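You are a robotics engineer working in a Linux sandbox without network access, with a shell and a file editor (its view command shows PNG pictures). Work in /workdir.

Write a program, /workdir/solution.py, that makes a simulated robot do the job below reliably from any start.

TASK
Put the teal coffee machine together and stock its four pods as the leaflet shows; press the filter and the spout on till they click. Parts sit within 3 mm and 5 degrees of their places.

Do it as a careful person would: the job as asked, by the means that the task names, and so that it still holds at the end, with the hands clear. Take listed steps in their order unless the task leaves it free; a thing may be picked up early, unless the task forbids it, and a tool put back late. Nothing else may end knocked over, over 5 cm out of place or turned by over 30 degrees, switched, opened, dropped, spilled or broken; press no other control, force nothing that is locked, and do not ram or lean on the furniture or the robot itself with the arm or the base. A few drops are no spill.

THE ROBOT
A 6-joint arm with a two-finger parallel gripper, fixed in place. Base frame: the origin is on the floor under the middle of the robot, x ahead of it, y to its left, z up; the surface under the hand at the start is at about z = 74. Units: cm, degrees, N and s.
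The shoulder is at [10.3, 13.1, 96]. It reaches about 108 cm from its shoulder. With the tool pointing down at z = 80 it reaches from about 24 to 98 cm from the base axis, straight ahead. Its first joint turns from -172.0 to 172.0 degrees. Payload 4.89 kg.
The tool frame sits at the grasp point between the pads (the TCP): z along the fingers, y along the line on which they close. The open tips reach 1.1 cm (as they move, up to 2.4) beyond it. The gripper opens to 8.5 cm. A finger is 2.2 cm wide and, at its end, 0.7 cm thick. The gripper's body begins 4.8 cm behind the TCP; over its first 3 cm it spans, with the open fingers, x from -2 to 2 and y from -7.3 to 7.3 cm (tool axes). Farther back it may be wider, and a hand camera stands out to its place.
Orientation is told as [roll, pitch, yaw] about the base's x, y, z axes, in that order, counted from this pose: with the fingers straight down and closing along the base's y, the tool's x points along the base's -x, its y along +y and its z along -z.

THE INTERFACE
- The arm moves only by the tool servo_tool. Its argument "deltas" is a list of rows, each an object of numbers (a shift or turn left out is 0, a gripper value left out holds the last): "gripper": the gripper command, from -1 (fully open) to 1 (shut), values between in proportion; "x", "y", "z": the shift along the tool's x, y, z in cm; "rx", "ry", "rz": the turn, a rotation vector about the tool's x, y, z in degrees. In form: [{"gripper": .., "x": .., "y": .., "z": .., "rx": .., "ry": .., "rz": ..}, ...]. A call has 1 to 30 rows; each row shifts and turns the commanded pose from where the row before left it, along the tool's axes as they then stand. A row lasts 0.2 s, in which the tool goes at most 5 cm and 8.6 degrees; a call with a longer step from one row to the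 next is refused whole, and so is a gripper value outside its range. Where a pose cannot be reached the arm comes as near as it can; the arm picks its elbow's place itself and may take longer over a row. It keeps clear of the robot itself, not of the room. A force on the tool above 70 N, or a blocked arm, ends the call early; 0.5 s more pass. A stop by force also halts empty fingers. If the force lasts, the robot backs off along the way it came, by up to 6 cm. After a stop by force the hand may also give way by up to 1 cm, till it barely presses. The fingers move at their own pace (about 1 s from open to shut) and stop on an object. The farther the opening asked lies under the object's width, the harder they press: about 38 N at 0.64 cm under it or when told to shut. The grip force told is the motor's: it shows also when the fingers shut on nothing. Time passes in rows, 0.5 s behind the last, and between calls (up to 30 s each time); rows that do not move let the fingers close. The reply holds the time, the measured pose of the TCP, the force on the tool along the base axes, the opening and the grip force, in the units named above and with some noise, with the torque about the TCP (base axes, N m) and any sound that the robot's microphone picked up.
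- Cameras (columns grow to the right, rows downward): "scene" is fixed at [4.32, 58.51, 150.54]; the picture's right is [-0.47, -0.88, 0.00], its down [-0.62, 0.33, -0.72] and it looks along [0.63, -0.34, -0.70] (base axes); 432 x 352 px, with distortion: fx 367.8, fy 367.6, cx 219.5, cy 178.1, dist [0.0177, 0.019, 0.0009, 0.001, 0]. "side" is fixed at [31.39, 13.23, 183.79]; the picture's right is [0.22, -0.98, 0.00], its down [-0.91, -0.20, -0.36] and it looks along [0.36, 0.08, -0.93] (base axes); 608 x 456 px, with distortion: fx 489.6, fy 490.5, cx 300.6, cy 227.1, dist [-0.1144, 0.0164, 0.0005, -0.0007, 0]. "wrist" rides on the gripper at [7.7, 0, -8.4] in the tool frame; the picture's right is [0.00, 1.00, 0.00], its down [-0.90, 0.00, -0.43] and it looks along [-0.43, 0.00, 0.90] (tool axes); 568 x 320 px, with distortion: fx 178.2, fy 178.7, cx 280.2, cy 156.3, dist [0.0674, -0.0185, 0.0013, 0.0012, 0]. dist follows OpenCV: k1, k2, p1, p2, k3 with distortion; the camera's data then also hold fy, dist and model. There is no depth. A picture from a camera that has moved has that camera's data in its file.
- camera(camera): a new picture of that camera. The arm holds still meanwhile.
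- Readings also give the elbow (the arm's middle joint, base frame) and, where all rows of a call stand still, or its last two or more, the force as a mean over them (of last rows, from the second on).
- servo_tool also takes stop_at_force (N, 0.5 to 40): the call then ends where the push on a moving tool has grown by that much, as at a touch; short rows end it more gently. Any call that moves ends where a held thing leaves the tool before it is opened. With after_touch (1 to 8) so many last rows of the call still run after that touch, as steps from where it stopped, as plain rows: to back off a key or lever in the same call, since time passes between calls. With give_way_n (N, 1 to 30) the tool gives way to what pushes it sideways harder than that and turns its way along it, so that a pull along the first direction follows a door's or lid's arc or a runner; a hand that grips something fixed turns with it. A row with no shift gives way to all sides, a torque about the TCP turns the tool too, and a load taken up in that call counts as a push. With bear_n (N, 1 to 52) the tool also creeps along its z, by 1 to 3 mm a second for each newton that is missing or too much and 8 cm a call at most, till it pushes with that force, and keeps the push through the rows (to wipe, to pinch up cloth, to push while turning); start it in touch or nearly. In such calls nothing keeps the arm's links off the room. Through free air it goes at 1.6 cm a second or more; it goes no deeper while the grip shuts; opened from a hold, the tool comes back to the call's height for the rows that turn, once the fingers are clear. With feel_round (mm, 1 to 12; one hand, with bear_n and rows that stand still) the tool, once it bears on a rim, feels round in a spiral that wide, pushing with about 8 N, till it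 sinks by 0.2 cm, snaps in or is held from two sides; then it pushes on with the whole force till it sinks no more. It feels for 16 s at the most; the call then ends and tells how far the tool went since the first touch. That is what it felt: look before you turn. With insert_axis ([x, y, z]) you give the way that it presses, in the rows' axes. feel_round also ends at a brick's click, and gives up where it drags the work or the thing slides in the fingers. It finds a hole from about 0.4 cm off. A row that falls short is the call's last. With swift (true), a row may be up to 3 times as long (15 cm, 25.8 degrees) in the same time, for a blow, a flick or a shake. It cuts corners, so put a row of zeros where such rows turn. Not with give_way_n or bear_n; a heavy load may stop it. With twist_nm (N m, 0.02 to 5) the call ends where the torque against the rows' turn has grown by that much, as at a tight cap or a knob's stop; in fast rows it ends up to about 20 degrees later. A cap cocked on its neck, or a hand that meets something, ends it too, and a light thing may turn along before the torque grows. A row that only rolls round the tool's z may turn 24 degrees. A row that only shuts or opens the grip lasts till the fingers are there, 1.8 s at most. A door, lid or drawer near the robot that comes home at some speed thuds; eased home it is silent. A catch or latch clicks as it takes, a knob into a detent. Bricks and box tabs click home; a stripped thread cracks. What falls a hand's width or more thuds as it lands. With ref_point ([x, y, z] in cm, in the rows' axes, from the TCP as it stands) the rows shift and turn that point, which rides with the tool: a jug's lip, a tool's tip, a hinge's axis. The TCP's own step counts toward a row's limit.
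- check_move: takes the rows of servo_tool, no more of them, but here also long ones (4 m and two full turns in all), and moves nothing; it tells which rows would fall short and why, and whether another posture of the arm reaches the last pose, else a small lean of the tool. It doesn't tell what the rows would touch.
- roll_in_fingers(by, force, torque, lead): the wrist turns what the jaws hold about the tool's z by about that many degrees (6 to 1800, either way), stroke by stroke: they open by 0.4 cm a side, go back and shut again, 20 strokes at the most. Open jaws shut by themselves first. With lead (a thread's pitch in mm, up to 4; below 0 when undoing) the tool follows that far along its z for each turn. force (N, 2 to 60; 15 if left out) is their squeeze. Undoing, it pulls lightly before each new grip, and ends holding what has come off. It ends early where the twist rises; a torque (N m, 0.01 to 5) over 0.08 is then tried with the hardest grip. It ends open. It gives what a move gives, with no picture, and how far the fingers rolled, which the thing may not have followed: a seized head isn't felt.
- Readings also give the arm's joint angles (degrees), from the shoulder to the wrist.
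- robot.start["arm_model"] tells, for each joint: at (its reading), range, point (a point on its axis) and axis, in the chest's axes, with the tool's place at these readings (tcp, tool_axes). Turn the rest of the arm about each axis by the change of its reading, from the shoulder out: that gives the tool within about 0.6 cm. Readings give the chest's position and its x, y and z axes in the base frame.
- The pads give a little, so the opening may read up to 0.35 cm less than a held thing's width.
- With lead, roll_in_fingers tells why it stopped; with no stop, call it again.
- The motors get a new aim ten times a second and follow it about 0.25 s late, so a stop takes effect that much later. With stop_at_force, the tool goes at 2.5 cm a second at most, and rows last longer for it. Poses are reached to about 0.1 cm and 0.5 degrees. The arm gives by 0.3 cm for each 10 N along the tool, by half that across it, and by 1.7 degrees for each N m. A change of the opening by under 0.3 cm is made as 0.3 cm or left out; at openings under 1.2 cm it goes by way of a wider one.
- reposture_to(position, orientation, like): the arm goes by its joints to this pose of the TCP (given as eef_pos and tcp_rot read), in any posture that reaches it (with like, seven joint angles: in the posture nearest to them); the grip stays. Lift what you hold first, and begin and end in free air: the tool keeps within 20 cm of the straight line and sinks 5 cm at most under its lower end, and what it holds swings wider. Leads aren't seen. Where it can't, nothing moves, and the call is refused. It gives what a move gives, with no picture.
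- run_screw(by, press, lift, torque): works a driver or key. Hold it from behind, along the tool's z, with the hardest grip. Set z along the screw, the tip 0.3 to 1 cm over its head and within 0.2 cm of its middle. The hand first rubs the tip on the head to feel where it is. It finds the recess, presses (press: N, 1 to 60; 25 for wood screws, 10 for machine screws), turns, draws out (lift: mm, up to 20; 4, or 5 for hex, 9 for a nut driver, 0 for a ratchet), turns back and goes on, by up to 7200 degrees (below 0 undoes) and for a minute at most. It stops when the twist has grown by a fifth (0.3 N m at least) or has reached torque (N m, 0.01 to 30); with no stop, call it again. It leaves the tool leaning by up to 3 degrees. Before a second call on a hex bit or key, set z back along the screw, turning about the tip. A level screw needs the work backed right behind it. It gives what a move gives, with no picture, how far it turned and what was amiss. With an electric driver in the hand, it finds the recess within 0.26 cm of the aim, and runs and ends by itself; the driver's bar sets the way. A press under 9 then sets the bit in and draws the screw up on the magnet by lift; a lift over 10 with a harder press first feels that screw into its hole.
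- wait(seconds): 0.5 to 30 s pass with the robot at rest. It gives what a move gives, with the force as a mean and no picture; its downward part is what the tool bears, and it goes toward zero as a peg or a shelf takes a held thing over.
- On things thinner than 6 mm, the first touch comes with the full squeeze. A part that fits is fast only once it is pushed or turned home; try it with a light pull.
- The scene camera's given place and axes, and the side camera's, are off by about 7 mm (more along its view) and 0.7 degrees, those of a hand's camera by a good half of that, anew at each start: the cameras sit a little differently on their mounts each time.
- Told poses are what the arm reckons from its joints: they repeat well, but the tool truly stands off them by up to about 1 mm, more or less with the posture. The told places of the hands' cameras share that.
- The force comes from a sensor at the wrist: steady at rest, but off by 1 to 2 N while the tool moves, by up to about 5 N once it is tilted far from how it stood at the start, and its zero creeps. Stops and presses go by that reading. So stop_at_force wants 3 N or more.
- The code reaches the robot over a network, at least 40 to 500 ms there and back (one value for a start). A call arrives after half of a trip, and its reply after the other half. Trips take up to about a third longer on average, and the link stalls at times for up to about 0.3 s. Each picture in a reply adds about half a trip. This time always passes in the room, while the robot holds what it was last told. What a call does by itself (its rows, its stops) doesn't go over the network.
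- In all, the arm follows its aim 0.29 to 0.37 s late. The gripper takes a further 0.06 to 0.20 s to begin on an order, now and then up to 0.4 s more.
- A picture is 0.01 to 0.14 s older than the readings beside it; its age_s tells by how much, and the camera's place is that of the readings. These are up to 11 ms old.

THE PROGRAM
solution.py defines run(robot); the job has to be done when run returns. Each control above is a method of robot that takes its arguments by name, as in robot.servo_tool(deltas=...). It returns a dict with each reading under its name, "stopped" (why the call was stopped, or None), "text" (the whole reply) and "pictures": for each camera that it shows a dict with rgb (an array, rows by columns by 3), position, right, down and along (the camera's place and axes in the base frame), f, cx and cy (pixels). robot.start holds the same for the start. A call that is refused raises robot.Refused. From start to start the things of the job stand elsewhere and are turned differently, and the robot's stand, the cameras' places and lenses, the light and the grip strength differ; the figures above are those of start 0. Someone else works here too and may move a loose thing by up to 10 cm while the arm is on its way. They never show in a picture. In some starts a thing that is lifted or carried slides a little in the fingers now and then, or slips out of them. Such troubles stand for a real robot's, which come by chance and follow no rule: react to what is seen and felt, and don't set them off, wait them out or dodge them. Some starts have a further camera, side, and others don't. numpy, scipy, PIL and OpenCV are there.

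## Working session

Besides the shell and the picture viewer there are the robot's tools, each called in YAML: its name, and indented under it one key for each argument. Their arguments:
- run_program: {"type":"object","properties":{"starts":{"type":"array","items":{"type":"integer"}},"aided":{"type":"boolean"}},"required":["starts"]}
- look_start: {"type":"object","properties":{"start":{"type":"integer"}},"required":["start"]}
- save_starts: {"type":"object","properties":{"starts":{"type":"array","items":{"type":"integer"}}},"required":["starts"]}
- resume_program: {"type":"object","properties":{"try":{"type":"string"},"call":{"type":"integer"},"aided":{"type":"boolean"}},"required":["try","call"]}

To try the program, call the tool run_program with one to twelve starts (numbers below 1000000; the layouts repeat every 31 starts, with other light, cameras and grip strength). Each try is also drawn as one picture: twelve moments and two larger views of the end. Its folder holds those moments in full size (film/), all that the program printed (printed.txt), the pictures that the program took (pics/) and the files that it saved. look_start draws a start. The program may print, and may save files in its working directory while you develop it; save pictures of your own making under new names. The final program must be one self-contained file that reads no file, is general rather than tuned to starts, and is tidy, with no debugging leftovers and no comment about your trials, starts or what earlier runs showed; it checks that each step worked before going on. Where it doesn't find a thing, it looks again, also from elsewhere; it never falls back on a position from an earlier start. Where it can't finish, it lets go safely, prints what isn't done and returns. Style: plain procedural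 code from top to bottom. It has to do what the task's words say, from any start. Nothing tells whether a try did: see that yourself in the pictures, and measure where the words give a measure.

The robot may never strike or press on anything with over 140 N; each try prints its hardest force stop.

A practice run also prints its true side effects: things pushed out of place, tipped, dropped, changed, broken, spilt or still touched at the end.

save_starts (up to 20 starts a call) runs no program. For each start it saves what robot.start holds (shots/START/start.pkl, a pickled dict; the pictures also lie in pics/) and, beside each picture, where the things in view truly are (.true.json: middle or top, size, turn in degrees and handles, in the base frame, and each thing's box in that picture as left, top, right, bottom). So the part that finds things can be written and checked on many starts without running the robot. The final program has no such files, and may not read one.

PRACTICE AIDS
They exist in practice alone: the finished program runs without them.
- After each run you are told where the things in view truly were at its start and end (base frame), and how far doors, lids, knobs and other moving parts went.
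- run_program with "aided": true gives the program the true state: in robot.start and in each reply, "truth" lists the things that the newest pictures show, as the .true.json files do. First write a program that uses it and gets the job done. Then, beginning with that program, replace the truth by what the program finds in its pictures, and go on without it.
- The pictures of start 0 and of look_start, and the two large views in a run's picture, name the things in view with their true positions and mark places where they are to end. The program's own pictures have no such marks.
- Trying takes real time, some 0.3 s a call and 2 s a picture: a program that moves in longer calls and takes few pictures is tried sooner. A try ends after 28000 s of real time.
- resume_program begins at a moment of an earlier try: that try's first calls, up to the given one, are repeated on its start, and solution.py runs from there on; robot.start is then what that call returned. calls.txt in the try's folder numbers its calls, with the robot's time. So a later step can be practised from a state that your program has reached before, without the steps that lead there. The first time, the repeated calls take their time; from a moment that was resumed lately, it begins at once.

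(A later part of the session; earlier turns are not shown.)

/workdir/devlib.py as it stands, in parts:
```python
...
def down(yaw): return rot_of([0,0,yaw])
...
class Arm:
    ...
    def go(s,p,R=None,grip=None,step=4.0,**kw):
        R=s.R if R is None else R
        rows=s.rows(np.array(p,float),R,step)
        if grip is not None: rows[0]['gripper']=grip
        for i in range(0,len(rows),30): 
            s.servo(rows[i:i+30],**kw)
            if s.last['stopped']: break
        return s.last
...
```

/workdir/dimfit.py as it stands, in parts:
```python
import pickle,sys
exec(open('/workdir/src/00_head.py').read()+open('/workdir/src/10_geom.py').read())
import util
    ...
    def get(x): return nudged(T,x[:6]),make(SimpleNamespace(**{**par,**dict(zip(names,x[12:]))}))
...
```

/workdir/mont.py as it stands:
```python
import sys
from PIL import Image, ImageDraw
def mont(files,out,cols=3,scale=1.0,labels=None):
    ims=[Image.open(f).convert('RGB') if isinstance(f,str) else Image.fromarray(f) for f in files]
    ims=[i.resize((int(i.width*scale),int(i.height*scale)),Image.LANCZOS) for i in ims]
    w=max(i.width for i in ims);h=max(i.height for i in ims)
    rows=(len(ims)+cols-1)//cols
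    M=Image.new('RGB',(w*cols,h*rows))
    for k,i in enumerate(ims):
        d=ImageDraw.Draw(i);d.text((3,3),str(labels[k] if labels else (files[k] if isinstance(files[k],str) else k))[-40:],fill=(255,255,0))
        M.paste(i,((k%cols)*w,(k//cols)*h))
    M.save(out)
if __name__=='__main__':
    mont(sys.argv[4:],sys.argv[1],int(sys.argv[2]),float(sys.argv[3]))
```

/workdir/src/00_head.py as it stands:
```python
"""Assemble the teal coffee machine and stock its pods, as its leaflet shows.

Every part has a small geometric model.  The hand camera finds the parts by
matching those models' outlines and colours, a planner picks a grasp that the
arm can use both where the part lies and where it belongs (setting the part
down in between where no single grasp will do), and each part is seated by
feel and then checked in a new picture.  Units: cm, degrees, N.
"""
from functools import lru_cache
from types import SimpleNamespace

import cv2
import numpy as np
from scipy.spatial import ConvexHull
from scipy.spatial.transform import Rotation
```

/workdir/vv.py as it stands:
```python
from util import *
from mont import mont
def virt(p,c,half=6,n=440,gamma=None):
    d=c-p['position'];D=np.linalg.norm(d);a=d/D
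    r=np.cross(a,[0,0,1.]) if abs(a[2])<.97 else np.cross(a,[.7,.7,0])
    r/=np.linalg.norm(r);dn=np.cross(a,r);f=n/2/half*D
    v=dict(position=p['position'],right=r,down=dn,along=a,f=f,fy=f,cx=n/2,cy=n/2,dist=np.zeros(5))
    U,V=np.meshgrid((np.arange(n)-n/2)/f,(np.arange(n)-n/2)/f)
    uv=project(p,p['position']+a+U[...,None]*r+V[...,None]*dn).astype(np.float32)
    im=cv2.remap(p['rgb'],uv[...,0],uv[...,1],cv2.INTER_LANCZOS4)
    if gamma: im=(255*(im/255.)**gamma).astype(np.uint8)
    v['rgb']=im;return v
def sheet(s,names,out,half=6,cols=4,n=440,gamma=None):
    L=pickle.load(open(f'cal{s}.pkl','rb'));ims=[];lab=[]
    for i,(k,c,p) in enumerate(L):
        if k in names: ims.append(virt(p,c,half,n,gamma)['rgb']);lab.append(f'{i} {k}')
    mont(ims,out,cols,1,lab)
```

View /workdir/v/a.png

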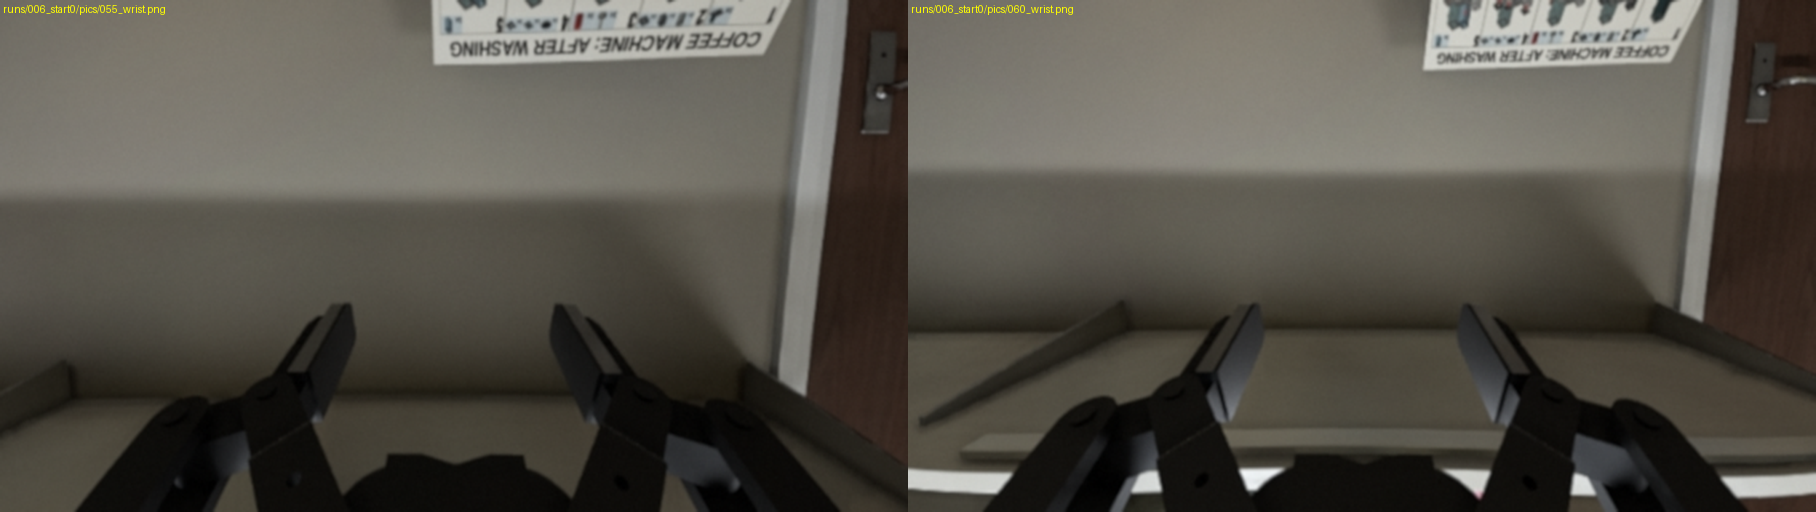

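```bash
cd /workdir && cp src/10_geom.py devgeom.py && sed -i "s#open('/workdir/src/10_geom.py')#open('/workdir/devgeom.py')#" dimfit.py
cat > src/10_geom.py <<'E'

# ---------------------------------------------------------------- geometry

X, Y, Z = np.eye(3)


def length(v):
    return np.sqrt(np.einsum('...i,...i', v, v))


def unit(v):
    v = np.asarray(v, float)
    return v / (length(v)[..., None] + 1e-12)


def turn(axis, degrees):
    return Rotation.from_rotvec(np.radians(degrees)[..., None] * np.asarray(axis)).as_matrix()


def pose(position=(0, 0, 0), rotation=np.eye(3)):
    """4 x 4 transform(s) from position(s) and rotation matrices."""
    position, rotation = np.asarray(position, float), np.asarray(rotation, float)
    out = np.zeros(np.broadcast_shapes(position.shape[:-1], rotation.shape[:-2]) + (4, 4))
    out[..., :3, :3], out[..., :3, 3], out[..., 3, 3] = rotation, position, 1
    return out


def spins(count):
    """Equally spaced turns about z."""
    return pose(rotation=turn(Z, np.arange(count) * 360 / count))


def inverse(T):
    back = np.swapaxes(T[..., :3, :3], -1, -2)
    return pose(-(back @ T[..., :3, 3:])[..., 0], back)


def apply(T, points):
    origin = T[:3, 3] if T.ndim == 2 else T[..., None, :3, 3]
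    return np.asarray(points, float) @ np.swapaxes(T[..., :3, :3], -1, -2) + origin


def shifted(T, by):
    return pose(T[..., :3, 3] + by, T[..., :3, :3])


def nudged(T, step, pivot=(0, 0, 0)):
    """T shifted by step[:3] and turned by step[3:] about its own point pivot."""
    spin = Rotation.from_rotvec(np.radians(step[3:6])).as_matrix()
    centre = apply(T, pivot)
    return pose(centre + step[:3] + spin @ (T[:3, 3] - centre), spin @ T[:3, :3])


def step_between(A, B):
    """Shift and rotation vector that take A to B, along A's own axes."""
    D = inverse(A) @ B
    return np.r_[D[:3, 3], Rotation.from_matrix(D[:3, :3]).as_rotvec(degrees=True)]


def straight(A, B, count):
    """Poses on the straight way from A to B, both included."""
    step, share = step_between(A, B), np.linspace(0, 1, count + 1)[:, None]
    return A @ pose(share * step[:3], Rotation.from_rotvec(share * step[3:], True).as_matrix())


def angle_between(A, B):
    trace = (A[..., :3, :3] * B[..., :3, :3]).sum((-1, -2))
    return np.degrees(np.arccos(np.clip((trace - 1) / 2, -1, 1)))


def tilt_of(T):
    return np.degrees(np.arccos(np.clip(T[..., 2, 2], -1, 1)))


def swing(a, b):
    """The smallest rotation that takes direction a to direction b."""
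    axis = np.cross(a, b) if abs(a @ b) < 0.999999 else np.cross(a, [0.0, 0.8, 0.6])
    return turn(unit(axis), np.degrees(np.arccos(np.clip(a @ b, -1, 1))))


def outline(hx, hy, r, z, at=(0, 0)):
    """Corners of a rounded rectangle with half sides hx, hy (a circle if both equal r)."""
    r = max(min(r, hx, hy), 0.02)
    steps = 8 if hx == hy else 3
    points = []
    for quarter, (sx, sy) in enumerate([(1, 1), (-1, 1), (-1, -1), (1, -1)]):
        a = (quarter + np.arange(steps + (hx != hy)) / steps) * np.pi / 2
        points.append(np.c_[at[0] + sx * (hx - r) + r * np.cos(a),
                            at[1] + sy * (hy - r) + r * np.sin(a), np.full(len(a), z)])
    return np.concatenate(points)


def ring(r, z, at=(0, 0)):
    return outline(r, r, r, z, at)


def block(hx, hy, r, z0, z1, colour=None, at=(0, 0), bevel=0.0, foot=0.0, taper=0.0, wall=0.0):
    """An upright rounded block, bevelled at top and foot; with a wall it is open at the top."""
    levels = sorted({(foot, z0), (0.0, z0 + foot), (taper, z1 - bevel), (taper + bevel, z1)})
    corners = np.concatenate([outline(hx - d, hy - d, r - d, z, at) for d, z in levels])
    hull = ConvexHull(corners)
    half = np.array([hx - taper / 2, hy - taper / 2, (z1 - z0) / 2])
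    return SimpleNamespace(hull=hull, planes=np.unique(hull.equations.round(5), axis=0),
                           centre=np.array([*at, (z0 + z1) / 2]), half=half,
                           rounding=min(r, *half[:2]), wall=wall, colour=colour,
                           radius=length(half) + taper)


def post(r, z0, z1, colour=None, **shape):
    return block(r, r, r, z0, z1, colour, **shape)


def distance_to(solid, points):
    """Signed distance of points from a block."""
    offset = np.abs(points - solid.centre) - solid.half
    x, y, end = offset[..., 0] + solid.rounding, offset[..., 1] + solid.rounding, offset[..., 2]
    side = np.hypot(x.clip(0), y.clip(0)) + np.minimum(np.maximum(x, y), 0) - solid.rounding
    if solid.wall:
        side = np.maximum(side, -side - solid.wall)
    return np.hypot(side.clip(0), end.clip(0)) + np.minimum(np.maximum(side, end), 0)


def hidden_by(solid, eye, points):
    """Which points a block hides from the eye (both in the block's frame)."""
    rays = eye - points
    nearest = np.clip(((solid.centre - points) * rays).sum(1) / (rays * rays).sum(1), 0, 1)
    close = length(points + nearest[:, None] * rays - solid.centre) < solid.radius
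    out = np.zeros(len(points), bool)
    if close.any():
        height = points[close] @ solid.planes[:, :3].T + solid.planes[:, 3] + 0.03
        climb = rays[close] @ solid.planes[:, :3].T + 1e-12
        enter = np.where(climb < 0, -height / climb, 0).max(1)
        leave = np.where(climb > 0, -height / climb, 1)
        open_top = (solid.wall > 0) & (solid.planes[leave.argmin(1), 2] > 0.9)
        out[close] = (enter < leave.min(1)) & ~(open_top & (height.max(1) < 0))
    return out


def edge_samples(blocks, lines, spacing):
    """Points along all edges, with their direction, two face normals and share of length."""
    edges = []
    for hull in [solid.hull for solid in blocks]:
        normals = hull.equations[:, :3]
        edges += [(*hull.points[np.delete(face, k)], normals[i], normals[j])
                  for i, face in enumerate(hull.simplices) for k, j in enumerate(hull.neighbors[i])
                  if i < j and normals[i] @ normals[j] < 0.9999]
    for line in lines:
        edges += [(a, b, Z, -Z) for a, b in zip(line, np.roll(line, -1, 0))]
    rows = []
    for a, b, first, second in edges:
        count = int(np.ceil(length(b - a) / spacing - 0.01))
        rows += [np.r_[a + (b - a) * (k + 0.5) / count, unit(b - a), first, second,
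                       length(b - a) / count] for k in range(count)]
    rows = np.array(rows)
    return SimpleNamespace(at=rows[:, :3], along=rows[:, 3:6], first=rows[:, 6:9],
                           second=rows[:, 9:12], length=rows[:, 12])


def skin_samples(blocks, count):
    """Points spread evenly over the blocks' faces, with their normal and colour."""
    random = np.random.default_rng(0)
    faces = np.concatenate([b.hull.points[b.hull.simplices] for b in blocks])
    normals = np.concatenate([b.hull.equations[:, :3] for b in blocks])
    colours = np.concatenate([[b.colour or ''] * len(b.hull.simplices) for b in blocks])
    area = np.cumsum(length(np.cross(faces[:, 1] - faces[:, 0], faces[:, 2] - faces[:, 0])))
    chosen = np.searchsorted(area, (np.arange(count) + 0.5) * area[-1] / count)
    at = (random.dirichlet([1, 1, 1], count)[:, :, None] * faces[chosen]).sum(1)
    return SimpleNamespace(at=at, normal=normals[chosen], colour=colours[chosen])
E
cat > src/20_models.py <<'E'

# ---------------------------------------------------------------- the things

TABLE = 74.0        # height of the table top
TRAY = 0.4          # height of a tray's floor over it
PLATE = 2.2         # height of the machine's base plate
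ROUND = 24          # turns that stand for a round part's symmetry


def model(blocks, lines=(), turns=2, grips=None, spacing=0.35):
    """A thing made of blocks.  Its origin is under its middle and its long side runs along y."""
    lines = list(lines) + [outline(b.half[0] - b.wall, b.half[1] - b.wall, b.rounding - b.wall,
                                   b.centre[2] + b.half[2] + 0.01, b.centre) for b in blocks if b.wall]
    corners = np.concatenate([b.hull.points for b in blocks])
    centre = (corners.min(0) + corners.max(0)) / 2
    return SimpleNamespace(
        blocks=blocks, turns=turns, grips=blocks if grips is None else grips, corners=corners,
        centre=centre, radius=length(corners - centre).max(),
        balance=np.average([b.centre for b in blocks], 0, [b.half.prod() for b in blocks]),
        edges=edge_samples(blocks, lines, spacing), skin=skin_samples(blocks, 400))


def handle(z, colour):
    return block(0.7, 2.0, 0.4, z, z + 1.4, colour, bevel=0.2)


def lid(hx, hy, colour):
    return model([block(hx, hy, 0.45, 0.6, 0.9, colour), handle(0.9, colour),
                  block(hx - 0.28, hy - 0.28, 0.25, 0, 0.6, foot=0.2)])


def pod(colour):
    body = post(1.5, 0.17, 2.78, colour, taper=0.3, bevel=0.42)
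    return model([post(1.85, 0, 0.17, colour), body], turns=ROUND, grips=[body])


POD_RINGS = {'red': (-6.9, -8.5), 'green': (-11.9, -8.5),
             'purple': (-6.9, -3.5), 'gold': (-11.9, -3.5)}
JUG, BOX, DRIP, TANK, TOWER, PEG = ((0.55, -6.2), (-10.2, 6.2), (10, -6.8), (-0.5, 6), (10, 6),
                                    (10, -1.2))

MODELS = {
    'machine': model(
        [block(14.6, 11.8, 1.4, 0, PLATE, 'black', bevel=0.18),
         block(4.0, 5.18, 0.6, PLATE, 16.2, 'teal', TOWER),
         block(3.72, 4.98, 0.5, 16.2, 17.0, None, TOWER, bevel=0.2),
         block(2.2, 1.65, 0.3, 11.2, 13.2, 'teal', (10, -0.84)),
         block(0.7, 0.5, 0.1, 13.2, 14.7, None, PEG, bevel=0.25)],
        [ring(r, z, at) for at in POD_RINGS.values() for r, z in ((2.27, 2.7), (1.93, 2.57))],
        turns=1, spacing=0.5),
    'leaflet': model([block(21, 14.85, 0.1, -0.2, 0, 'white')], turns=1, spacing=1.0),
    'jug': model([post(2.9, 0, 7.5, 'steel', wall=0.28)], turns=ROUND),
    'pod box': model([block(2.8, 4.0, 0.45, 0, 8, 'grey', wall=0.22)]),
    'drip tray': model([block(2.9, 3.8, 0.4, 0, 2.2, 'grey', wall=0.25)]),
    'whisk': model([post(1.9, 0, 0.65, 'steel', bevel=0.15), post(0.76, 0.65, 1.7, 'white'),
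                    post(0.65, 1.7, 6.2, 'white', bevel=0.2)], turns=ROUND),
    'float': model([post(0.8, 0, 2.8, 'red', bevel=0.2)], turns=ROUND),
    'round lid': model([post(2.9, 0.6, 0.9, 'black'), post(0.9, 0.9, 2.4, 'black', bevel=0.2),
                        post(2.55, 0, 0.6, foot=0.2)], turns=ROUND),
    'box lid': lid(2.8, 4.0, 'grey'),
    'cup grid': model(
        [block(0.23, 3.8, 0.1, 0.6, 1.7, 'steel', (x, 0)) for x in (-2.65, 2.65)]
        + [block(2.42, 0.17, 0.02, 0.6, 0.9, 'steel', (0, side * y))
           for side in (-1, 1) for y in (1.2, 2.0, 2.8, 3.6)]
        + [block(0.15, 3.5, 0.1, 0, 0.6, None, (x, 0)) for x in (-2.45, 2.45)],
        grips=[block(2.88, 3.8, 0.1, 0.6, 1.7)]),
    'tank': model([block(2.9, 4.7, 0.35, 0, 14, 'clear', wall=0.2)]),
    'filter': model([post(1.6, 0, 7, 'white', bevel=0.2, foot=0.3),
                     post(0.7, 7, 12.7, 'blue', bevel=0.2)], turns=ROUND),
    'tank lid': lid(2.9, 4.7, 'black'),
    'brew unit': model([block(2.53, 3.74, 0.3, 0, 5.05, 'black', bevel=0.25),
                        block(0.7, 2.0, 0.4, 5.05, 6.6, 'orange', bevel=0.2)],
                       [ring(0.57, 5.3, (x, y)) for x in (-1.6, 1.6) for y in (-2.5, 2.5)]),
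    'hood': model([block(4.0, 5.2, 0.8, 0, 3.7, 'teal', bevel=0.2), handle(3.7, 'steel')]),
    'spout': model([block(1.8, 3.8, 0.55, 1.6, 2.8, 'teal', bevel=0.3),
                    block(1.4, 3.57, 0.2, 0, 1.6, None, (0, 0.12)),
                    post(0.47, -1.1, 0, 'black', at=(0, -2.5), foot=0.15)], turns=1),
    **{colour + ' pod': pod(colour) for colour in POD_RINGS},
}
LEAFLET_LEAN = pose((0, 7.43, 13.06), turn(X, 60))   # the sheet, from the middle of its foot
ROOM = [block(200, 20, 1, 0, 200, at=(0, 36)),       # the wall and its shelf, from there too
        block(200, 30, 1, 69, 100, at=(0, 12))]


def seat(at, z, on, depth, click=False):
    """A part's place on the machine, what carries it there, and how deep it goes in."""
    return SimpleNamespace(place=pose((*at, z)), on=on, depth=depth, click=click)


STEPS = {   # in the leaflet's order
    'jug': seat(JUG, PLATE, 'machine', 0.6),
    'pod box': seat(BOX, PLATE, 'machine', 0.6),
    'drip tray': seat(DRIP, PLATE, 'machine', 0.6),
    'whisk': seat(JUG, PLATE + 0.3, 'jug', 7.2),
    'float': seat(DRIP, PLATE + 0.3, 'drip tray', 1.9),
    'round lid': seat(JUG, PLATE + 6.9, 'jug', 0.6),
    'box lid': seat(BOX, PLATE + 7.4, 'pod box', 0.6),
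    'cup grid': seat(DRIP, PLATE + 1.6, 'drip tray', 1.5),
    'tank': seat(TANK, PLATE, 'machine', 0.6),
    'filter': seat(TANK, PLATE + 0.3, 'tank', 13.7, click=True),
    'tank lid': seat(TANK, PLATE + 13.4, 'tank', 0.6),
    'brew unit': seat(TOWER, 12.0, 'machine', 5.0),
    'hood': seat(TOWER, 16.2, 'machine', 2.4),
    'spout': seat((PEG[0], PEG[1] - 2.5), 13.2, 'machine', 1.5, click=True),
    **{colour + ' pod': seat(at, PLATE, 'machine', 0.6) for colour, at in POD_RINGS.items()},
}
E
cat > src/30_arm.py <<'E'

# ---------------------------------------------------------------- the arm

SHOULDER = np.array([6.0, 0.0, 96.0])
UPPER, FORE, OFFSET, WRIST, HAND = 42.5, 39.2, 13.4, 10.0, 24.2
LOWEST = np.radians([-150, -45, 4, -40, 20, -164])
HIGHEST = np.radians([150, 108, 150, 250, 160, 164])
WIDEST = 8.5
DOWNWARD = np.diag([-1.0, 1.0, -1.0])


def arm_points(joints):
    """The tool's pose, the elbow, the forearm's end and the wrist's middle for joint angles."""
    q = np.moveaxis(joints, -1, 0)[..., None]
    out = X * np.cos(q[0]) + Y * np.sin(q[0])
    left = np.cross(Z, out)
    pitch = q[1] + q[2] - q[3]
    upper, fore, back, link = [out * np.sin(a) + Z * np.cos(a)
                               for a in (q[1], q[1] + q[2], pitch, pitch + np.pi / 2)]
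    elbow = SHOULDER + UPPER * upper
    end = elbow + FORE * fore
    wrist = end + OFFSET * left + WRIST * link
    z = left * np.cos(q[4]) - back * np.sin(q[4])
    x = -link * np.cos(q[5]) - np.cross(z, link) * np.sin(q[5])
    tool = pose(wrist + HAND * z, np.stack([x, np.cross(z, x), z], -1))
    return SimpleNamespace(tool=tool, elbow=elbow, end=end, wrist=wrist, left=left, link=link)


def joints_for(tools):
    """Joint angles for tool poses, and whether the arm can take them."""
    x, z = tools[..., :3, 0], tools[..., :3, 2]
    wrist = tools[..., :3, 3] - HAND * z - SHOULDER
    q0 = (np.arctan2(wrist[..., 1], wrist[..., 0])
          - np.arcsin(np.minimum(OFFSET / length(wrist[..., :2]), 1)))
    out = X * np.cos(q0)[..., None] + Y * np.sin(q0)[..., None]
    left = np.cross(Z, out)
    link = unit(np.cross(z, left))
    end = wrist - WRIST * link
    r, h = (end * out).sum(-1), end[..., 2]
    q2 = np.arccos(np.clip((r * r + h * h - UPPER ** 2 - FORE ** 2) / (2 * UPPER * FORE), -1, 1))
    q1 = np.arctan2(r, h) - np.arctan2(FORE * np.sin(q2), UPPER + FORE * np.cos(q2))
    q3 = q1 + q2 - np.arctan2(-link[..., 2], (link * out).sum(-1))
    q4 = np.arccos(np.clip((z * left).sum(-1), -1, 1))
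    q5 = np.arctan2(-(x * np.cross(z, link)).sum(-1), -(x * link).sum(-1))
    joints = np.stack([q0, q1, q2, q3, q4, q5], -1)
    return joints, ((joints > LOWEST) & (joints < HIGHEST)).all(-1)


def tip_depth(width):
    """How far the finger tips reach beyond the TCP at an opening."""
    return np.sqrt(5.75 ** 2 - (width / 2 - 0.57) ** 2) - 3.3


def ball_row(a, b, radius, count):
    return np.c_[np.linspace(a, b, count), np.full(count, radius)]


@lru_cache(None)
def hand_balls(width):
    """Balls (x, y, z, radius) that fill the gripper and its camera at an opening."""
    tip, half = tip_depth(width), width / 2
    bend = np.interp(width, [0, WIDEST], [0.68, -0.12])
    knee_y, knee_z = 3.06 + 3.17 * np.cos(bend), -8.35 + 3.17 * np.sin(bend)
    balls = [ball_row([0, 0, -10.2], [0, 0, -26], 3.95, 8),
             ball_row([4.5, 0, -11.5], [6.5, 0, -10.5], 1.1, 2),
             ball_row([-4.3, 0, -9.3], [-4.3, 0, -11.7], 2.2, 2), [[8.3, 0, -9.7, 2.4]]]
    for s in (-1, 1):
        pad = s * (half + 0.38)
        balls += [ball_row([x, pad, tip - 0.35], [x, pad, tip - 3.6], 0.38, 6)
                  for x in (-0.75, 0, 0.75)]
        for x in (-0.7, 0.7):
            balls += [ball_row([x, s * (half + 0.9), tip - 3.2], [x, s * (half + 2.4), tip - 5], 0.7, 3),
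                      ball_row([x, s * (half + 2.5), tip - 5.9], [x, s * knee_y, knee_z], 0.75, 4)]
        balls += [ball_row([x, s * (half + 0.75), tip - 4.45], [x, s * 1.6, -7.4], 0.7, 4)
                  for x in (-1.3, 0, 1.3)]
        balls += [[[0, s * 4.4, -8.2, 1.3], [0, s * 1.3, -7.0, 2.1]]]
    return np.concatenate(balls)


def gap_to(blocks, T, centres, radii):
    """For each row of balls, its least distance from the blocks at T (exact below 6 cm)."""
    gaps = np.full(centres.shape[:2], 6.0)
    for solid in blocks:
        near = length(centres - apply(T, solid.centre)) < solid.radius + radii + 6
        if near.any():
            local = apply(inverse(T), centres[near])
            distance = distance_to(solid, local) - np.broadcast_to(radii, near.shape)[near]
            gaps[near] = np.minimum(gaps[near], distance)
    return gaps.min(1)


def clearance(w, tools, width, load=None, ignore=(), floor=None):
    """The room left round arm, hand and load at each tool pose; -9 where the arm can't go."""
    joints, able = joints_for(tools)
    gaps = np.full(len(tools), -9.0)
    if not able.any():
        return gaps
    tools, arm = tools[able], arm_points(joints[able])
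    balls = hand_balls(round(width, 1))
    if load is not None:
        balls = np.r_[balls, np.c_[load, np.zeros(len(load))]]
    forearm = np.linspace(arm.elbow, arm.end, 10, axis=1)[:, 3:]
    links = np.stack([arm.end + k * arm.left for k in (-2.5, 4, 7.5, 10.5)]
                     + [arm.wrist - k * arm.link for k in (3.3, 6.6, 10, 12.5)], 1)
    centres = np.concatenate([apply(tools, balls[:, :3]), forearm, links], 1)
    radii = np.r_[balls[:, 3], np.full(15, 4.6)]
    gap = (centres[..., 2] - radii).min(1) - (w.floor if floor is None else floor)
    own = apply(tools, [[0, 0, 0], [0, 0, -9], [8, 0, -10]])
    gap = np.minimum(gap, length(own[:, :, None] - forearm[:, None]).min((1, 2)) - 10)
    gap = np.minimum(gap, length(own[..., :2] - SHOULDER[:2]).min(1) - 24)
    low, high = centres.min((0, 1)) - 11, centres.max((0, 1)) + 11
    for name, T in w.where.items():
        thing = MODELS[name]
        middle = apply(T, thing.centre)
        if name not in ignore and length(middle - middle.clip(low, high)) < thing.radius:
            gap = np.minimum(gap, gap_to(thing.blocks, T, centres, radii))
    if 'leaflet' in w.where:
        foot = w.where['leaflet'] @ inverse(LEAFLET_LEAN)
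        gap = np.minimum(gap, gap_to(ROOM, foot, centres, radii))
    gaps[able] = gap
    return gaps


def load_points(w):
    """Points on the held part, in the tool's frame."""
    if w.held is None:
        return None
    thing = MODELS[w.held.name]
    return apply(w.held.pose, np.r_[thing.corners[::3], thing.skin.at[::4]])


def note_reply(w, reply):
    """Keep the newest readings, and the commanded pose in step with them."""
    w.reply = reply
    rotation = Rotation.from_euler('xyz', reply['tcp_rot'], degrees=True).as_matrix() @ DOWNWARD
    w.tool = pose(reply['eef_pos'], rotation)
    w.width = float(np.clip(reply['gripper_width'], 0, WIDEST))
    if w.aim is None or reply.get('stopped'):
        w.aim = w.tool


def servo(w, tools, settle=2, **options):
    """Send the tool through these poses, one per row.  False if it was stopped on the way."""
    tools = list(tools) + [tools[-1]] * settle
    for first in range(0, len(tools), 30):
        rows = []
        for tool in tools[first:first + 30]:
            step = step_between(w.aim, tool)
            rows.append(dict(zip(('x', 'y', 'z', 'rx', 'ry', 'rz'), map(float, step))))
            w.aim = tool
        note_reply(w, w.robot.servo_tool(deltas=rows, **options))
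        if w.reply['stopped']:
            return False
    return True


def slide(w, goal, stride, **options):
    """Move in a straight line, in rows no longer than stride."""
    step = step_between(w.aim, goal)
    count = int(max(length(step[:3]) / stride, length(step[3:]) / min(4 * stride, 7))) + 1
    return servo(w, straight(w.aim, goal, count)[1:], **options)


def set_opening(w, width):
    command = float(np.clip(1 - 2 * width / WIDEST, -1, 1))
    note_reply(w, w.robot.servo_tool(deltas=[{'gripper': command}]))


def way_up(tool, direction):
    """Poses that rise from a tool pose, drawn in where the arm would be over-stretched."""
    tools = [tool]
    while tools[-1][2, 3] < TABLE + 42 and len(tools) < 90:
        inward = unit((SHOULDER - tools[-1][:3, 3]) * [1, 1, 0])
        rise = direction if len(tools) < 16 else Z
        options = shifted(tools[-1], 0.6 * unit(rise + np.arange(0, 3, 0.25)[:, None] * inward))
        able = joints_for(options)[1]
        if not able.any():
            break
        tools.append(options[able.argmax()])
    return np.array(tools)


def joint_line(a, b):
    ends = joints_for(np.array([a, b]))[0]
    count = int(np.abs(ends[1] - ends[0]) @ [90, 80, 60, 30, 30, 14] / 0.8) + 2
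    tools = arm_points(np.linspace(*ends, count)).tool
    tools[0], tools[-1] = a, b
    return tools


def plan_path(w, goal):
    """Up, across and down to the goal: tool poses and the room at each, or None."""
    def room(tools):
        return clearance(w, tools, w.width, load_points(w))

    ends = []
    for tool in (w.aim, goal):
        ways = []
        for direction in (Z, -tool[:3, 2]):
            tools = way_up(tool, direction)
            gaps = room(tools)
            free = np.argmin(np.r_[gaps >= min(gaps[0] - 0.15, 0.5), False])
            ways.append((tools[:max(free, 1)], gaps[:max(free, 1)]))
        ends.append(max(ways, key=lambda way: way[0][-1, 2, 3] + 2 * way[1][:12].clip(0, 2).mean()))
    (up, up_gaps), (down, down_gaps) = ends
    for margin in (2.5, 1.2):
        for height in np.arange(min(up[0, 2, 3], down[0, 2, 3]), TABLE + 46, 3.0):
            i, j = [min(np.searchsorted(way[:, 2, 3], height), len(way) - 1) for way in (up, down)]
            across = joint_line(up[i], down[j])
            gaps = room(across)
            from_end = 0.8 * np.minimum(np.arange(len(gaps)), np.arange(len(gaps))[::-1])
            least = max(min(gaps[0], gaps[-1]) - 0.2, 0.5)
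            if (gaps >= np.minimum(margin, least + 0.1 * from_end)).all():
                return (np.concatenate([up[:i], across, down[:j][::-1]]),
                        np.concatenate([up_gaps[:i], gaps, down_gaps[:j][::-1]]))
    return None


def travel(w, goal):
    """Go to a tool pose round the things, slowly where they are near.  False if it can't."""
    path = plan_path(w, goal)
    if path is None:
        return False
    tools, gaps = path
    stride = np.clip(0.6 * minimum_filter1d(gaps, 7), 0.6, 4.0)
    steps = np.maximum(length(np.diff(tools[:, :3, 3], axis=0)),
                       angle_between(tools[1:], tools[:-1]) * 4.0 / 7.5)
    along = np.r_[0, np.cumsum(steps)]
    stride = np.minimum(stride, 0.7 + 0.6 * np.minimum(along, along[-1] - along))
    clock = np.r_[0, np.cumsum(steps / stride[1:])]
    marks = np.interp(np.linspace(0, clock[-1], int(clock[-1]) + 2)[1:], clock, np.arange(len(tools)))
    rows = []
    for mark in marks:
        k = min(int(mark), len(tools) - 2)
        rows.append(straight(tools[k], tools[k + 1], 20)[round(20 * (mark - k))])
    return servo(w, rows[:-1] + [goal])
E
python3 - <<'E'
s=open('/workdir/src/00_head.py').read()
s=s.replace("from scipy.spatial import ConvexHull","from scipy.ndimage import minimum_filter1d\nfrom scipy.spatial import ConvexHull")
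open('/workdir/src/00_head.py','w').write(s)
E
cat > src/40_camera.py <<'E'

# ---------------------------------------------------------------- the hand camera


def project(w, view, points):
    """Pixels of points in a view, and whether the view shows them clear of the hand."""
    local = apply(inverse(view.tool @ w.mount), points)
    depth = np.maximum(local[..., 2], 0.4 * length(local))
    x, y = local[..., 0] / depth, local[..., 1] / depth
    k1, k2, p1, p2, k3 = view.distortion
    rr = x * x + y * y
    stretch = 1 + rr * (k1 + rr * (k2 + rr * k3))
    u = (x * stretch + 2 * p1 * x * y + p2 * (rr + 2 * x * x)) * view.lens[0, 0] + view.lens[0, 2]
    v = (y * stretch + 2 * p2 * x * y + p1 * (rr + 2 * y * y)) * view.lens[1, 1] + view.lens[1, 2]
    rows, columns = view.free.shape
    shown = view.free[v.round().clip(0, rows - 1).astype(int), u.round().clip(0, columns - 1).astype(int)]
    return np.stack([u, v], -1).astype(np.float32), shown & (depth == local[..., 2])


def eye_of(w, view):
    return (view.tool @ w.mount)[:3, 3]


def sample(image, pixels):
    return cv2.remap(image, pixels, None, cv2.INTER_LINEAR, borderMode=cv2.BORDER_REPLICATE)


def view_from(w, picture):
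    """A picture of the hand camera, with the tool's pose and the pixels the hand leaves free."""
    rows, columns = picture['rgb'].shape[:2]
    lens = np.array([[picture['f'], 0, picture['cx']],
                     [0, picture.get('fy', picture['f']), picture['cy']], [0, 0, 1]])
    distortion = np.array(picture.get('dist', np.zeros(5)), float)
    grid = np.mgrid[0.5:rows:2, 0.5:columns:2][::-1].reshape(2, -1).T
    rays = unit(np.c_[cv2.undistortPoints(grid[:, None], lens, distortion)[:, 0], np.ones(len(grid))])
    balls = hand_balls(round(w.width, 1))
    centres = apply(inverse(w.mount), balls[:, :3])
    seen = centres[:, 2] > balls[:, 3] * 0.5
    limits = np.sqrt((length(centres) ** 2 - (balls[:, 3] + w.mount_doubt) ** 2).clip(0))
    covered = (rays @ centres[seen].T > limits[seen]).any(1).reshape((rows + 1) // 2, -1)
    free = cv2.resize((~covered).astype(np.uint8), (columns, rows), interpolation=cv2.INTER_NEAREST)
    free = cv2.erode(free, np.ones((5, 5)), borderValue=0).astype(bool)
    image = cv2.GaussianBlur(picture['rgb'].astype(np.float32), (0, 0), 0.5)
    return SimpleNamespace(tool=w.tool, lens=lens, distortion=distortion, free=free, image=image)


def look(w):
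    reply = w.robot.camera(camera='wrist')
    note_reply(w, reply)
    return view_from(w, reply['pictures']['wrist'])


def hidden(w, eye, points, where):
    """Which points the things at these poses hide from the eye."""
    out = np.zeros(len(points), bool)
    if not len(points):
        return out
    middle = points.mean(0)
    spread = length(points - middle).max()
    for name, T in where.items():
        thing = MODELS[name]
        centre = apply(T, thing.centre)
        share = np.clip((centre - middle) @ (eye - middle) / length(eye - middle) ** 2, 0, 1)
        if length(middle + share * (eye - middle) - centre) < thing.radius + spread:
            back = inverse(T)
            for solid in thing.blocks:
                if solid.colour != 'clear':
                    out[~out] = hidden_by(solid, apply(back, eye), apply(back, points[~out]))
    return out


def look_at(w, point, distance, elevation, unlike=(), side=None, ignore=()):
    """Move the camera to where it sees a point from about that far and that high, and look.

    It keeps away from the directions of the views in unlike, and near the direction side."""
    azimuth, rise, scale, roll = [a.ravel() for a in np.meshgrid(
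        np.arange(0, 360, 30), np.clip(elevation + np.array([0, -12, 12, -25, 25, -40]), 12, 89),
        [1, 1.25, 1.6], np.arange(0, 360, 30))]
    facing = turn(Z, azimuth) @ turn(Y, 90.0 + rise) @ turn(Z, roll)
    towards = facing[:, :, 2]
    eyes = point - towards * (distance * scale)[:, None]
    tools = pose(eyes, facing @ turn(X, -8.0)) @ inverse(w.mount)
    joints, able = joints_for(tools)
    cost = (np.abs(rise - elevation) / 12 + 4 * (scale - 1) + 1.5 * (1 + tools[:, 2, 2])
            + np.abs(joints - joints_for(w.aim)[0]) @ [0.5, 0.5, 0.3, 0.3, 0.3, 0.3])
    for view in unlike:
        cost += 5 * np.exp(8 * (towards @ unit(point - eye_of(w, view)) - 1))
    if side is not None:
        cost += 8 * (1 + towards @ side)
    order = np.argsort(cost)
    order = order[able[order]][:600]
    others = {name: T for name, T in w.where.items() if name not in ignore}
    order = order[clearance(w, tools[order], w.width, load_points(w)) > 2.0]
    for k in [k for k in order[:150] if not hidden(w, eyes[k], point[None], others)[0]][:4]:
        if travel(w, tools[k]):
            return look(w)
    return None
E
cat > build.py <<'E'
import glob,sys
def source(): return ''.join(open(f).read() for f in sorted(glob.glob('/workdir/src/*.py')))
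if __name__=='__main__':
    s=source()
    for extra in sys.argv[1:]: s+='\n\n'+open(extra).read()
    open('/workdir/solution.py','w').write(s);print(len(s.splitlines()),'lines')
E
cat > t_look.py <<'E'
import pickle,time
def run(robot):
    w = SimpleNamespace(robot=robot, aim=None, where={}, held=None, floor=TABLE + 26, mount_doubt=0.5)
    note_reply(w, robot.start)
    p = robot.start['pictures']['wrist']
    w.mount = inverse(w.tool) @ pose(p['position'], Rotation.from_matrix(np.array([p['right'], p['down'], p['along']]).T).as_matrix())
    log=[]
    for b in (-40,0,40):
        t=time.time()
        v=look_at(w, np.array([70*np.cos(np.radians(b)),70*np.sin(np.radians(b)),TABLE]), 40, 75, side=unit([-.26*np.cos(np.radians(b)),-.26*np.sin(np.radians(b)),.97]))
        print(b,round(time.time()-t,1),w.reply['clock'],step_between(w.aim,w.tool).round(2),w.reply['joint angles'])
        log.append((w.reply['pictures']['wrist'],w.tool,w.width))
    pickle.dump((w.mount,log),open('look.pkl','wb'))
E
python3 build.py t_look.py && time python3 -c "import solution"
```

```text
639 lines
real	0m0.730s
user	0m0.788s
sys	0m0.057s
```

run_program:
  starts: [0,6]

```text
start 0: the program crashed; ended at 5 s after 2 calls; force stops 0; side effects: none; picture: runs/007_start0/film.png
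truly, at the start (base frame, cm): teal coffee machine middle [71.4, 16.7, 82.5], turned 130.0 degrees; drip tray middle [50.1, 27.0, 75.5], turned -45.0 degrees; red float middle [40.5, 50.0, 75.4], turned 172.0 degrees; cup grid middle [40.9, 34.9, 75.3], turned -96.0 degrees; grey pod box middle [52.3, 53.0, 78.4], turned -45.0 degrees; grey box lid middle [58.3, 47.0, 75.5], turned -45.0 degrees; frother jug middle [45.3, 46.0, 78.1], turned -45.0 degrees; frother whisk middle [52.3, 37.1, 77.5], turned -18.0 degrees; round frother lid middle [64.6, 41.5, 75.6], turned -45.0 degrees; clear water tank middle [107.8, -3.2, 81.4], turned -45.0 degrees; black tank lid middle [97.8, -8.7, 75.5], turned 55.0 degrees; brew unit middle [96.2, 9.2, 77.7], turned -45.0 degrees; teal machine hood middle [89.3, -1.2, 76.9], turned -45.0 degrees; gold coffee pod middle [99.6, 0.7, 75.8], turned -134.0 degrees; purple coffee pod middle [88.5, -14.6, 75.8], turned 165.0 degrees; green coffee pod middle [93.2, -18.7, 75.8], turned -45.0 degrees
truly, at the end (base frame, cm): teal coffee machine middle [71.4, 16.7, 82.5], turned 130.0 degrees; drip tray middle [50.1, 27.0, 75.5], turned -45.0 degrees; red float middle [40.5, 50.0, 75.4], turned 172.0 degrees; cup grid middle [40.9, 34.9, 75.3], turned -96.0 degrees; grey pod box middle [52.3, 53.0, 78.4], turned -45.0 degrees; grey box lid middle [58.3, 47.0, 75.5], turned -45.0 degrees; frother jug middle [45.3, 46.0, 78.1], turned -45.0 degrees; frother whisk middle [52.3, 37.1, 77.5], turned -18.0 degrees; round frother lid middle [64.6, 41.5, 75.6], turned -45.0 degrees; clear water tank middle [107.8, -3.2, 81.4], turned -45.0 degrees; black tank lid middle [97.8, -8.7, 75.5], turned 55.0 degrees; brew unit middle [96.2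, 9.2, 77.7], turned -45.0 degrees; teal machine hood middle [89.3, -1.2, 76.9], turned -45.0 degrees; gold coffee pod middle [99.6, 0.7, 75.8], turned -134.0 degrees; purple coffee pod middle [88.5, -14.6, 75.8], turned 165.0 degrees; green coffee pod middle [93.2, -18.7, 75.8], turned -45.0 degrees
Traceback (most recent call last):
  File "solution.py", line 636, in run
    v=look_at(w, np.array([70*np.cos(np.radians(b)),70*np.sin(np.radians(b)),TABLE]), 40, 75, side=unit([-.26*np.cos(np.radians(b)),-.26*np.sin(np.radians(b)),.97]))
  File "solution.py", line 623, in look_at
    return look(w)
  File "solution.py", line 576, in look
    note_reply(w, reply)
    ~~~~~~~~~~^^^^^^^^^^
  File "solution.py", line 426, in note_reply
    rotation = Rotation.from_euler('xyz', reply['tcp_rot'], degrees=True).as_matrix() @ DOWNWARD
                                          ~~~~~^^^^^^^^^^^
KeyError: 'tcp_rot'

start 6: the program crashed; ended at 5 s after 2 calls; force stops 0; side effects: none; picture: runs/007_start6/film.png
truly, at the start (base frame, cm): teal coffee machine middle [58.8, -34.9, 82.5], turned -10.0 degrees; drip tray middle [47.8, -11.0, 75.5], turned -86.0 degrees; red float middle [43.0, -2.6, 75.8], turned -140.0 degrees; cup grid middle [46.8, 5.2, 75.2], turned -86.0 degrees; grey pod box middle [66.7, 7.0, 78.4], turned -86.0 degrees; grey box lid middle [67.2, -1.5, 75.5], turned -86.0 degrees; frother jug middle [56.7, 6.3, 78.1], turned -86.0 degrees; frother whisk middle [55.2, -3.3, 77.5], turned 86.0 degrees; round frother lid middle [67.2, -10.0, 75.6], turned 13.0 degrees; clear water tank middle [70.8, -75.0, 81.4], turned -80.0 degrees; black tank lid middle [58.5, -77.2, 75.5], turned -80.0 degrees; brew unit middle [69.3, -62.4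, 77.7], turned -7.0 degrees; teal machine hood middle [56.8, -62.8, 76.9], turned -80.0 degrees; gold coffee pod middle [48.9, -73.4, 75.8], turned -80.0 degrees; purple coffee pod middle [46.8, -61.4, 75.8], turned -80.0 degrees; green coffee pod middle [49.9, -79.3, 75.8], turned -80.0 degrees
truly, at the end (base frame, cm): teal coffee machine middle [58.8, -34.9, 82.5], turned -10.0 degrees; drip tray middle [47.8, -11.0, 75.5], turned -86.0 degrees; red float middle [43.0, -2.6, 75.8], turned -140.0 degrees; cup grid middle [46.8, 5.2, 75.2], turned -86.0 degrees; grey pod box middle [66.7, 7.0, 78.4], turned -86.0 degrees; grey box lid middle [67.2, -1.5, 75.5], turned -86.0 degrees; frother jug middle [56.7, 6.3, 78.1], turned -86.0 degrees; frother whisk middle [55.2, -3.3, 77.5], turned 86.0 degrees; round frother lid middle [67.2, -10.0, 75.6], turned 13.0 degrees; clear water tank middle [70.8, -75.0, 81.4], turned -80.0 degrees; black tank lid middle [58.5, -77.2, 75.5], turned -80.0 degrees; brew unit middle [69.3, -62.4, 77.7], turned -7.0 degrees; teal machine hood middle [56.8, -62.8, 76.9], turned -80.0 degrees; gold coffee pod middle [48.9, -73.4, 75.8], turned -80.0 degrees; purple coffee pod middle [46.8, -61.4, 75.8], turned -80.0 degrees; green coffee pod middle [49.9, -79.3, 75.8], turned -80.0 degrees
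Traceback (most recent call last):
  File "solution.py", line 636, in run
    v=look_at(w, np.array([70*np.cos(np.radians(b)),70*np.sin(np.radians(b)),TABLE]), 40, 75, side=unit([-.26*np.cos(np.radians(b)),-.26*np.sin(np.radians(b)),.97]))
  File "solution.py", line 623, in look_at
    return look(w)
  File "solution.py", line 576, in look
    note_reply(w, reply)
    ~~~~~~~~~~^^^^^^^^^^
  File "solution.py", line 426, in note_reply
    rotation = Rotation.from_euler('xyz', reply['tcp_rot'], degrees=True).as_matrix() @ DOWNWARD
                                          ~~~~~^^^^^^^^^^^
KeyError: 'tcp_rot'
```

```bash
cd /workdir && python3 - <<'E'
s=open('src/40_camera.py').read()
s=s.replace("""    reply = w.robot.camera(camera='wrist')
    note_reply(w, reply)
    return view_from(w, reply['pictures']['wrist'])""","""    return view_from(w, w.robot.camera(camera='wrist')['pictures']['wrist'])""")
open('src/40_camera.py','w').write(s)
E
cat > t_look.py <<'E'
import pickle,time
_vf=view_from;LOG=[]
def view_from(w,p):
    LOG.append((p,w.tool,w.width));return _vf(w,p)
def run(robot):
    w = SimpleNamespace(robot=robot, aim=None, where={}, held=None, floor=TABLE + 26, mount_doubt=0.5)
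    note_reply(w, robot.start)
    p = robot.start['pictures']['wrist']
    w.mount = inverse(w.tool) @ pose(p['position'], Rotation.from_matrix(np.array([p['right'], p['down'], p['along']]).T).as_matrix())
    for b in (-40,0,40):
        t=time.time()
        v=look_at(w, np.array([70*np.cos(np.radians(b)),70*np.sin(np.radians(b)),TABLE]), 40, 75, side=unit([-.26*np.cos(np.radians(b)),-.26*np.sin(np.radians(b)),.97]))
        print(b,round(time.time()-t,1),w.reply['clock'],step_between(w.aim,w.tool).round(2),w.reply['joint angles'])
    pickle.dump((w.mount,LOG),open('look.pkl','wb'))
E
python3 build.py t_look.py
```

```text
638 lines
```

run_program:
  starts: [0,6]

```text
start 0: the program ran to its end; ended at 23 s after 8 calls; force stops 0; side effects: none; picture: runs/008_start0/film.png
truly, at the start (base frame, cm): teal coffee machine middle [71.4, 16.7, 82.5], turned 130.0 degrees; drip tray middle [50.1, 27.0, 75.5], turned -45.0 degrees; red float middle [40.5, 50.0, 75.4], turned 172.0 degrees; cup grid middle [40.9, 34.9, 75.3], turned -96.0 degrees; grey pod box middle [52.3, 53.0, 78.4], turned -45.0 degrees; grey box lid middle [58.3, 47.0, 75.5], turned -45.0 degrees; frother jug middle [45.3, 46.0, 78.1], turned -45.0 degrees; frother whisk middle [52.3, 37.1, 77.5], turned -18.0 degrees; round frother lid middle [64.6, 41.5, 75.6], turned -45.0 degrees; clear water tank middle [107.8, -3.2, 81.4], turned -45.0 degrees; black tank lid middle [97.8, -8.7, 75.5], turned 55.0 degrees; brew unit middle [96.2, 9.2, 77.7], turned -45.0 degrees; teal machine hood middle [89.3, -1.2, 76.9], turned -45.0 degrees; gold coffee pod middle [99.6, 0.7, 75.8], turned -134.0 degrees; purple coffee pod middle [88.5, -14.6, 75.8], turned 165.0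 degrees; green coffee pod middle [93.2, -18.7, 75.8], turned -45.0 degrees
truly, at the end (base frame, cm): teal coffee machine middle [71.4, 16.7, 82.5], turned 130.0 degrees; drip tray middle [50.1, 27.0, 75.5], turned -45.0 degrees; red float middle [40.5, 50.0, 75.4], turned 172.0 degrees; cup grid middle [40.9, 34.9, 75.3], turned -96.0 degrees; grey pod box middle [52.3, 53.0, 78.4], turned -45.0 degrees; grey box lid middle [58.3, 47.0, 75.5], turned -45.0 degrees; frother jug middle [45.3, 46.0, 78.1], turned -45.0 degrees; frother whisk middle [52.3, 37.1, 77.5], turned -18.0 degrees; round frother lid middle [64.6, 41.5, 75.6], turned -45.0 degrees; clear water tank middle [107.8, -3.2, 81.4], turned -45.0 degrees; black tank lid middle [97.8, -8.7, 75.5], turned 55.0 degrees; brew unit middle [96.2, 9.2, 77.7], turned -45.0 degrees; teal machine hood middle [89.3, -1.2, 76.9], turned -45.0 degrees; gold coffee pod middle [99.6, 0.7, 75.8], turned -134.0 degrees; purple coffee pod middle [88.5, -14.6, 75.8], turned 165.0 degrees; green coffee pod middle [93.2, -18.7, 75.8], turned -45.0 degrees
-40 3.8 4.5 [ 0.02 -0.05  0.02 -0.08 -0.26 -0.1 ] [-56.1, 18.7, 0.0, 83.0, 99.7, 91.0, -26.1]
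0 5.0 13.4 [-0.02 -0.03 -0.01  0.02 -0.06 -0.1 ] [-12.5, 16.6, 0.0, 85.6, 99.9, 90.6, -12.4]
40 6.5 22.3 [-0.06 -0.06 -0.03 -0.    0.24  0.4 ] [31.6, 19.0, 0.0, 82.3, 98.6, 90.0, 2.1]

start 6: the program ran to its end; ended at 24 s after 8 calls; force stops 0; side effects: none; picture: runs/008_start6/film.png
truly, at the start (base frame, cm): teal coffee machine middle [58.8, -34.9, 82.5], turned -10.0 degrees; drip tray middle [47.8, -11.0, 75.5], turned -86.0 degrees; red float middle [43.0, -2.6, 75.8], turned -140.0 degrees; cup grid middle [46.8, 5.2, 75.2], turned -86.0 degrees; grey pod box middle [66.7, 7.0, 78.4], turned -86.0 degrees; grey box lid middle [67.2, -1.5, 75.5], turned -86.0 degrees; frother jug middle [56.7, 6.3, 78.1], turned -86.0 degrees; frother whisk middle [55.2, -3.3, 77.5], turned 86.0 degrees; round frother lid middle [67.2, -10.0, 75.6], turned 13.0 degrees; clear water tank middle [70.8, -75.0, 81.4], turned -80.0 degrees; black tank lid middle [58.5, -77.2, 75.5], turned -80.0 degrees; brew unit middle [69.3, -62.4, 77.7], turned -7.0 degrees; teal machine hood middle [56.8, -62.8, 76.9], turned -80.0 degrees; gold coffee pod middle [48.9, -73.4, 75.8], turned -80.0 degrees; purple coffee pod middle [46.8, -61.4, 75.8], turned -80.0 degrees; green coffee pod middle [49.9, -79.3, 75.8], turned -80.0 degrees
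truly, at the end (base frame, cm): teal coffee machine middle [58.8, -34.9, 82.5], turned -10.0 degrees; drip tray middle [47.8, -11.0, 75.5], turned -86.0 degrees; red float middle [43.0, -2.6, 75.8], turned -140.0 degrees; cup grid middle [46.8, 5.2, 75.2], turned -86.0 degrees; grey pod box middle [66.7, 7.0, 78.4], turned -86.0 degrees; grey box lid middle [67.2, -1.5, 75.5], turned -86.0 degrees; frother jug middle [56.7, 6.3, 78.1], turned -86.0 degrees; frother whisk middle [55.2, -3.3, 77.5], turned 86.0 degrees; round frother lid middle [67.2, -10.0, 75.6], turned 13.0 degrees; clear water tank middle [70.8, -75.0, 81.4], turned -80.0 degrees; black tank lid middle [58.5, -77.2, 75.5], turned -80.0 degrees; brew unit middle [69.3, -62.4, 77.7], turned -7.0 degrees; teal machine hood middle [56.8, -62.8, 76.9], turned -80.0 degrees; gold coffee pod middle [48.9, -73.4, 75.8], turned -80.0 degrees; purple coffee pod middle [46.8, -61.4, 75.8], turned -80.0 degrees; green coffee pod middle [49.9, -79.3, 75.8], turned -80.0 degrees
-40 3.7 4.6 [ 0.01 -0.03  0.01  0.1   0.   -0.1 ] [-55.9, 18.9, 0.0, 82.6, 99.4, 91.1, -26.0]
0 6.2 14.1 [-0.01  0.01  0.01  0.1   0.1  -0.1 ] [-12.4, 16.9, 0.0, 85.3, 99.6, 90.7, -12.4]
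40 6.0 23.6 [-0.09 -0.08 -0.1  -0.2  -0.1  -0.1 ] [31.5, 19.0, 0.0, 82.4, 98.9, 89.7, 1.4]
```

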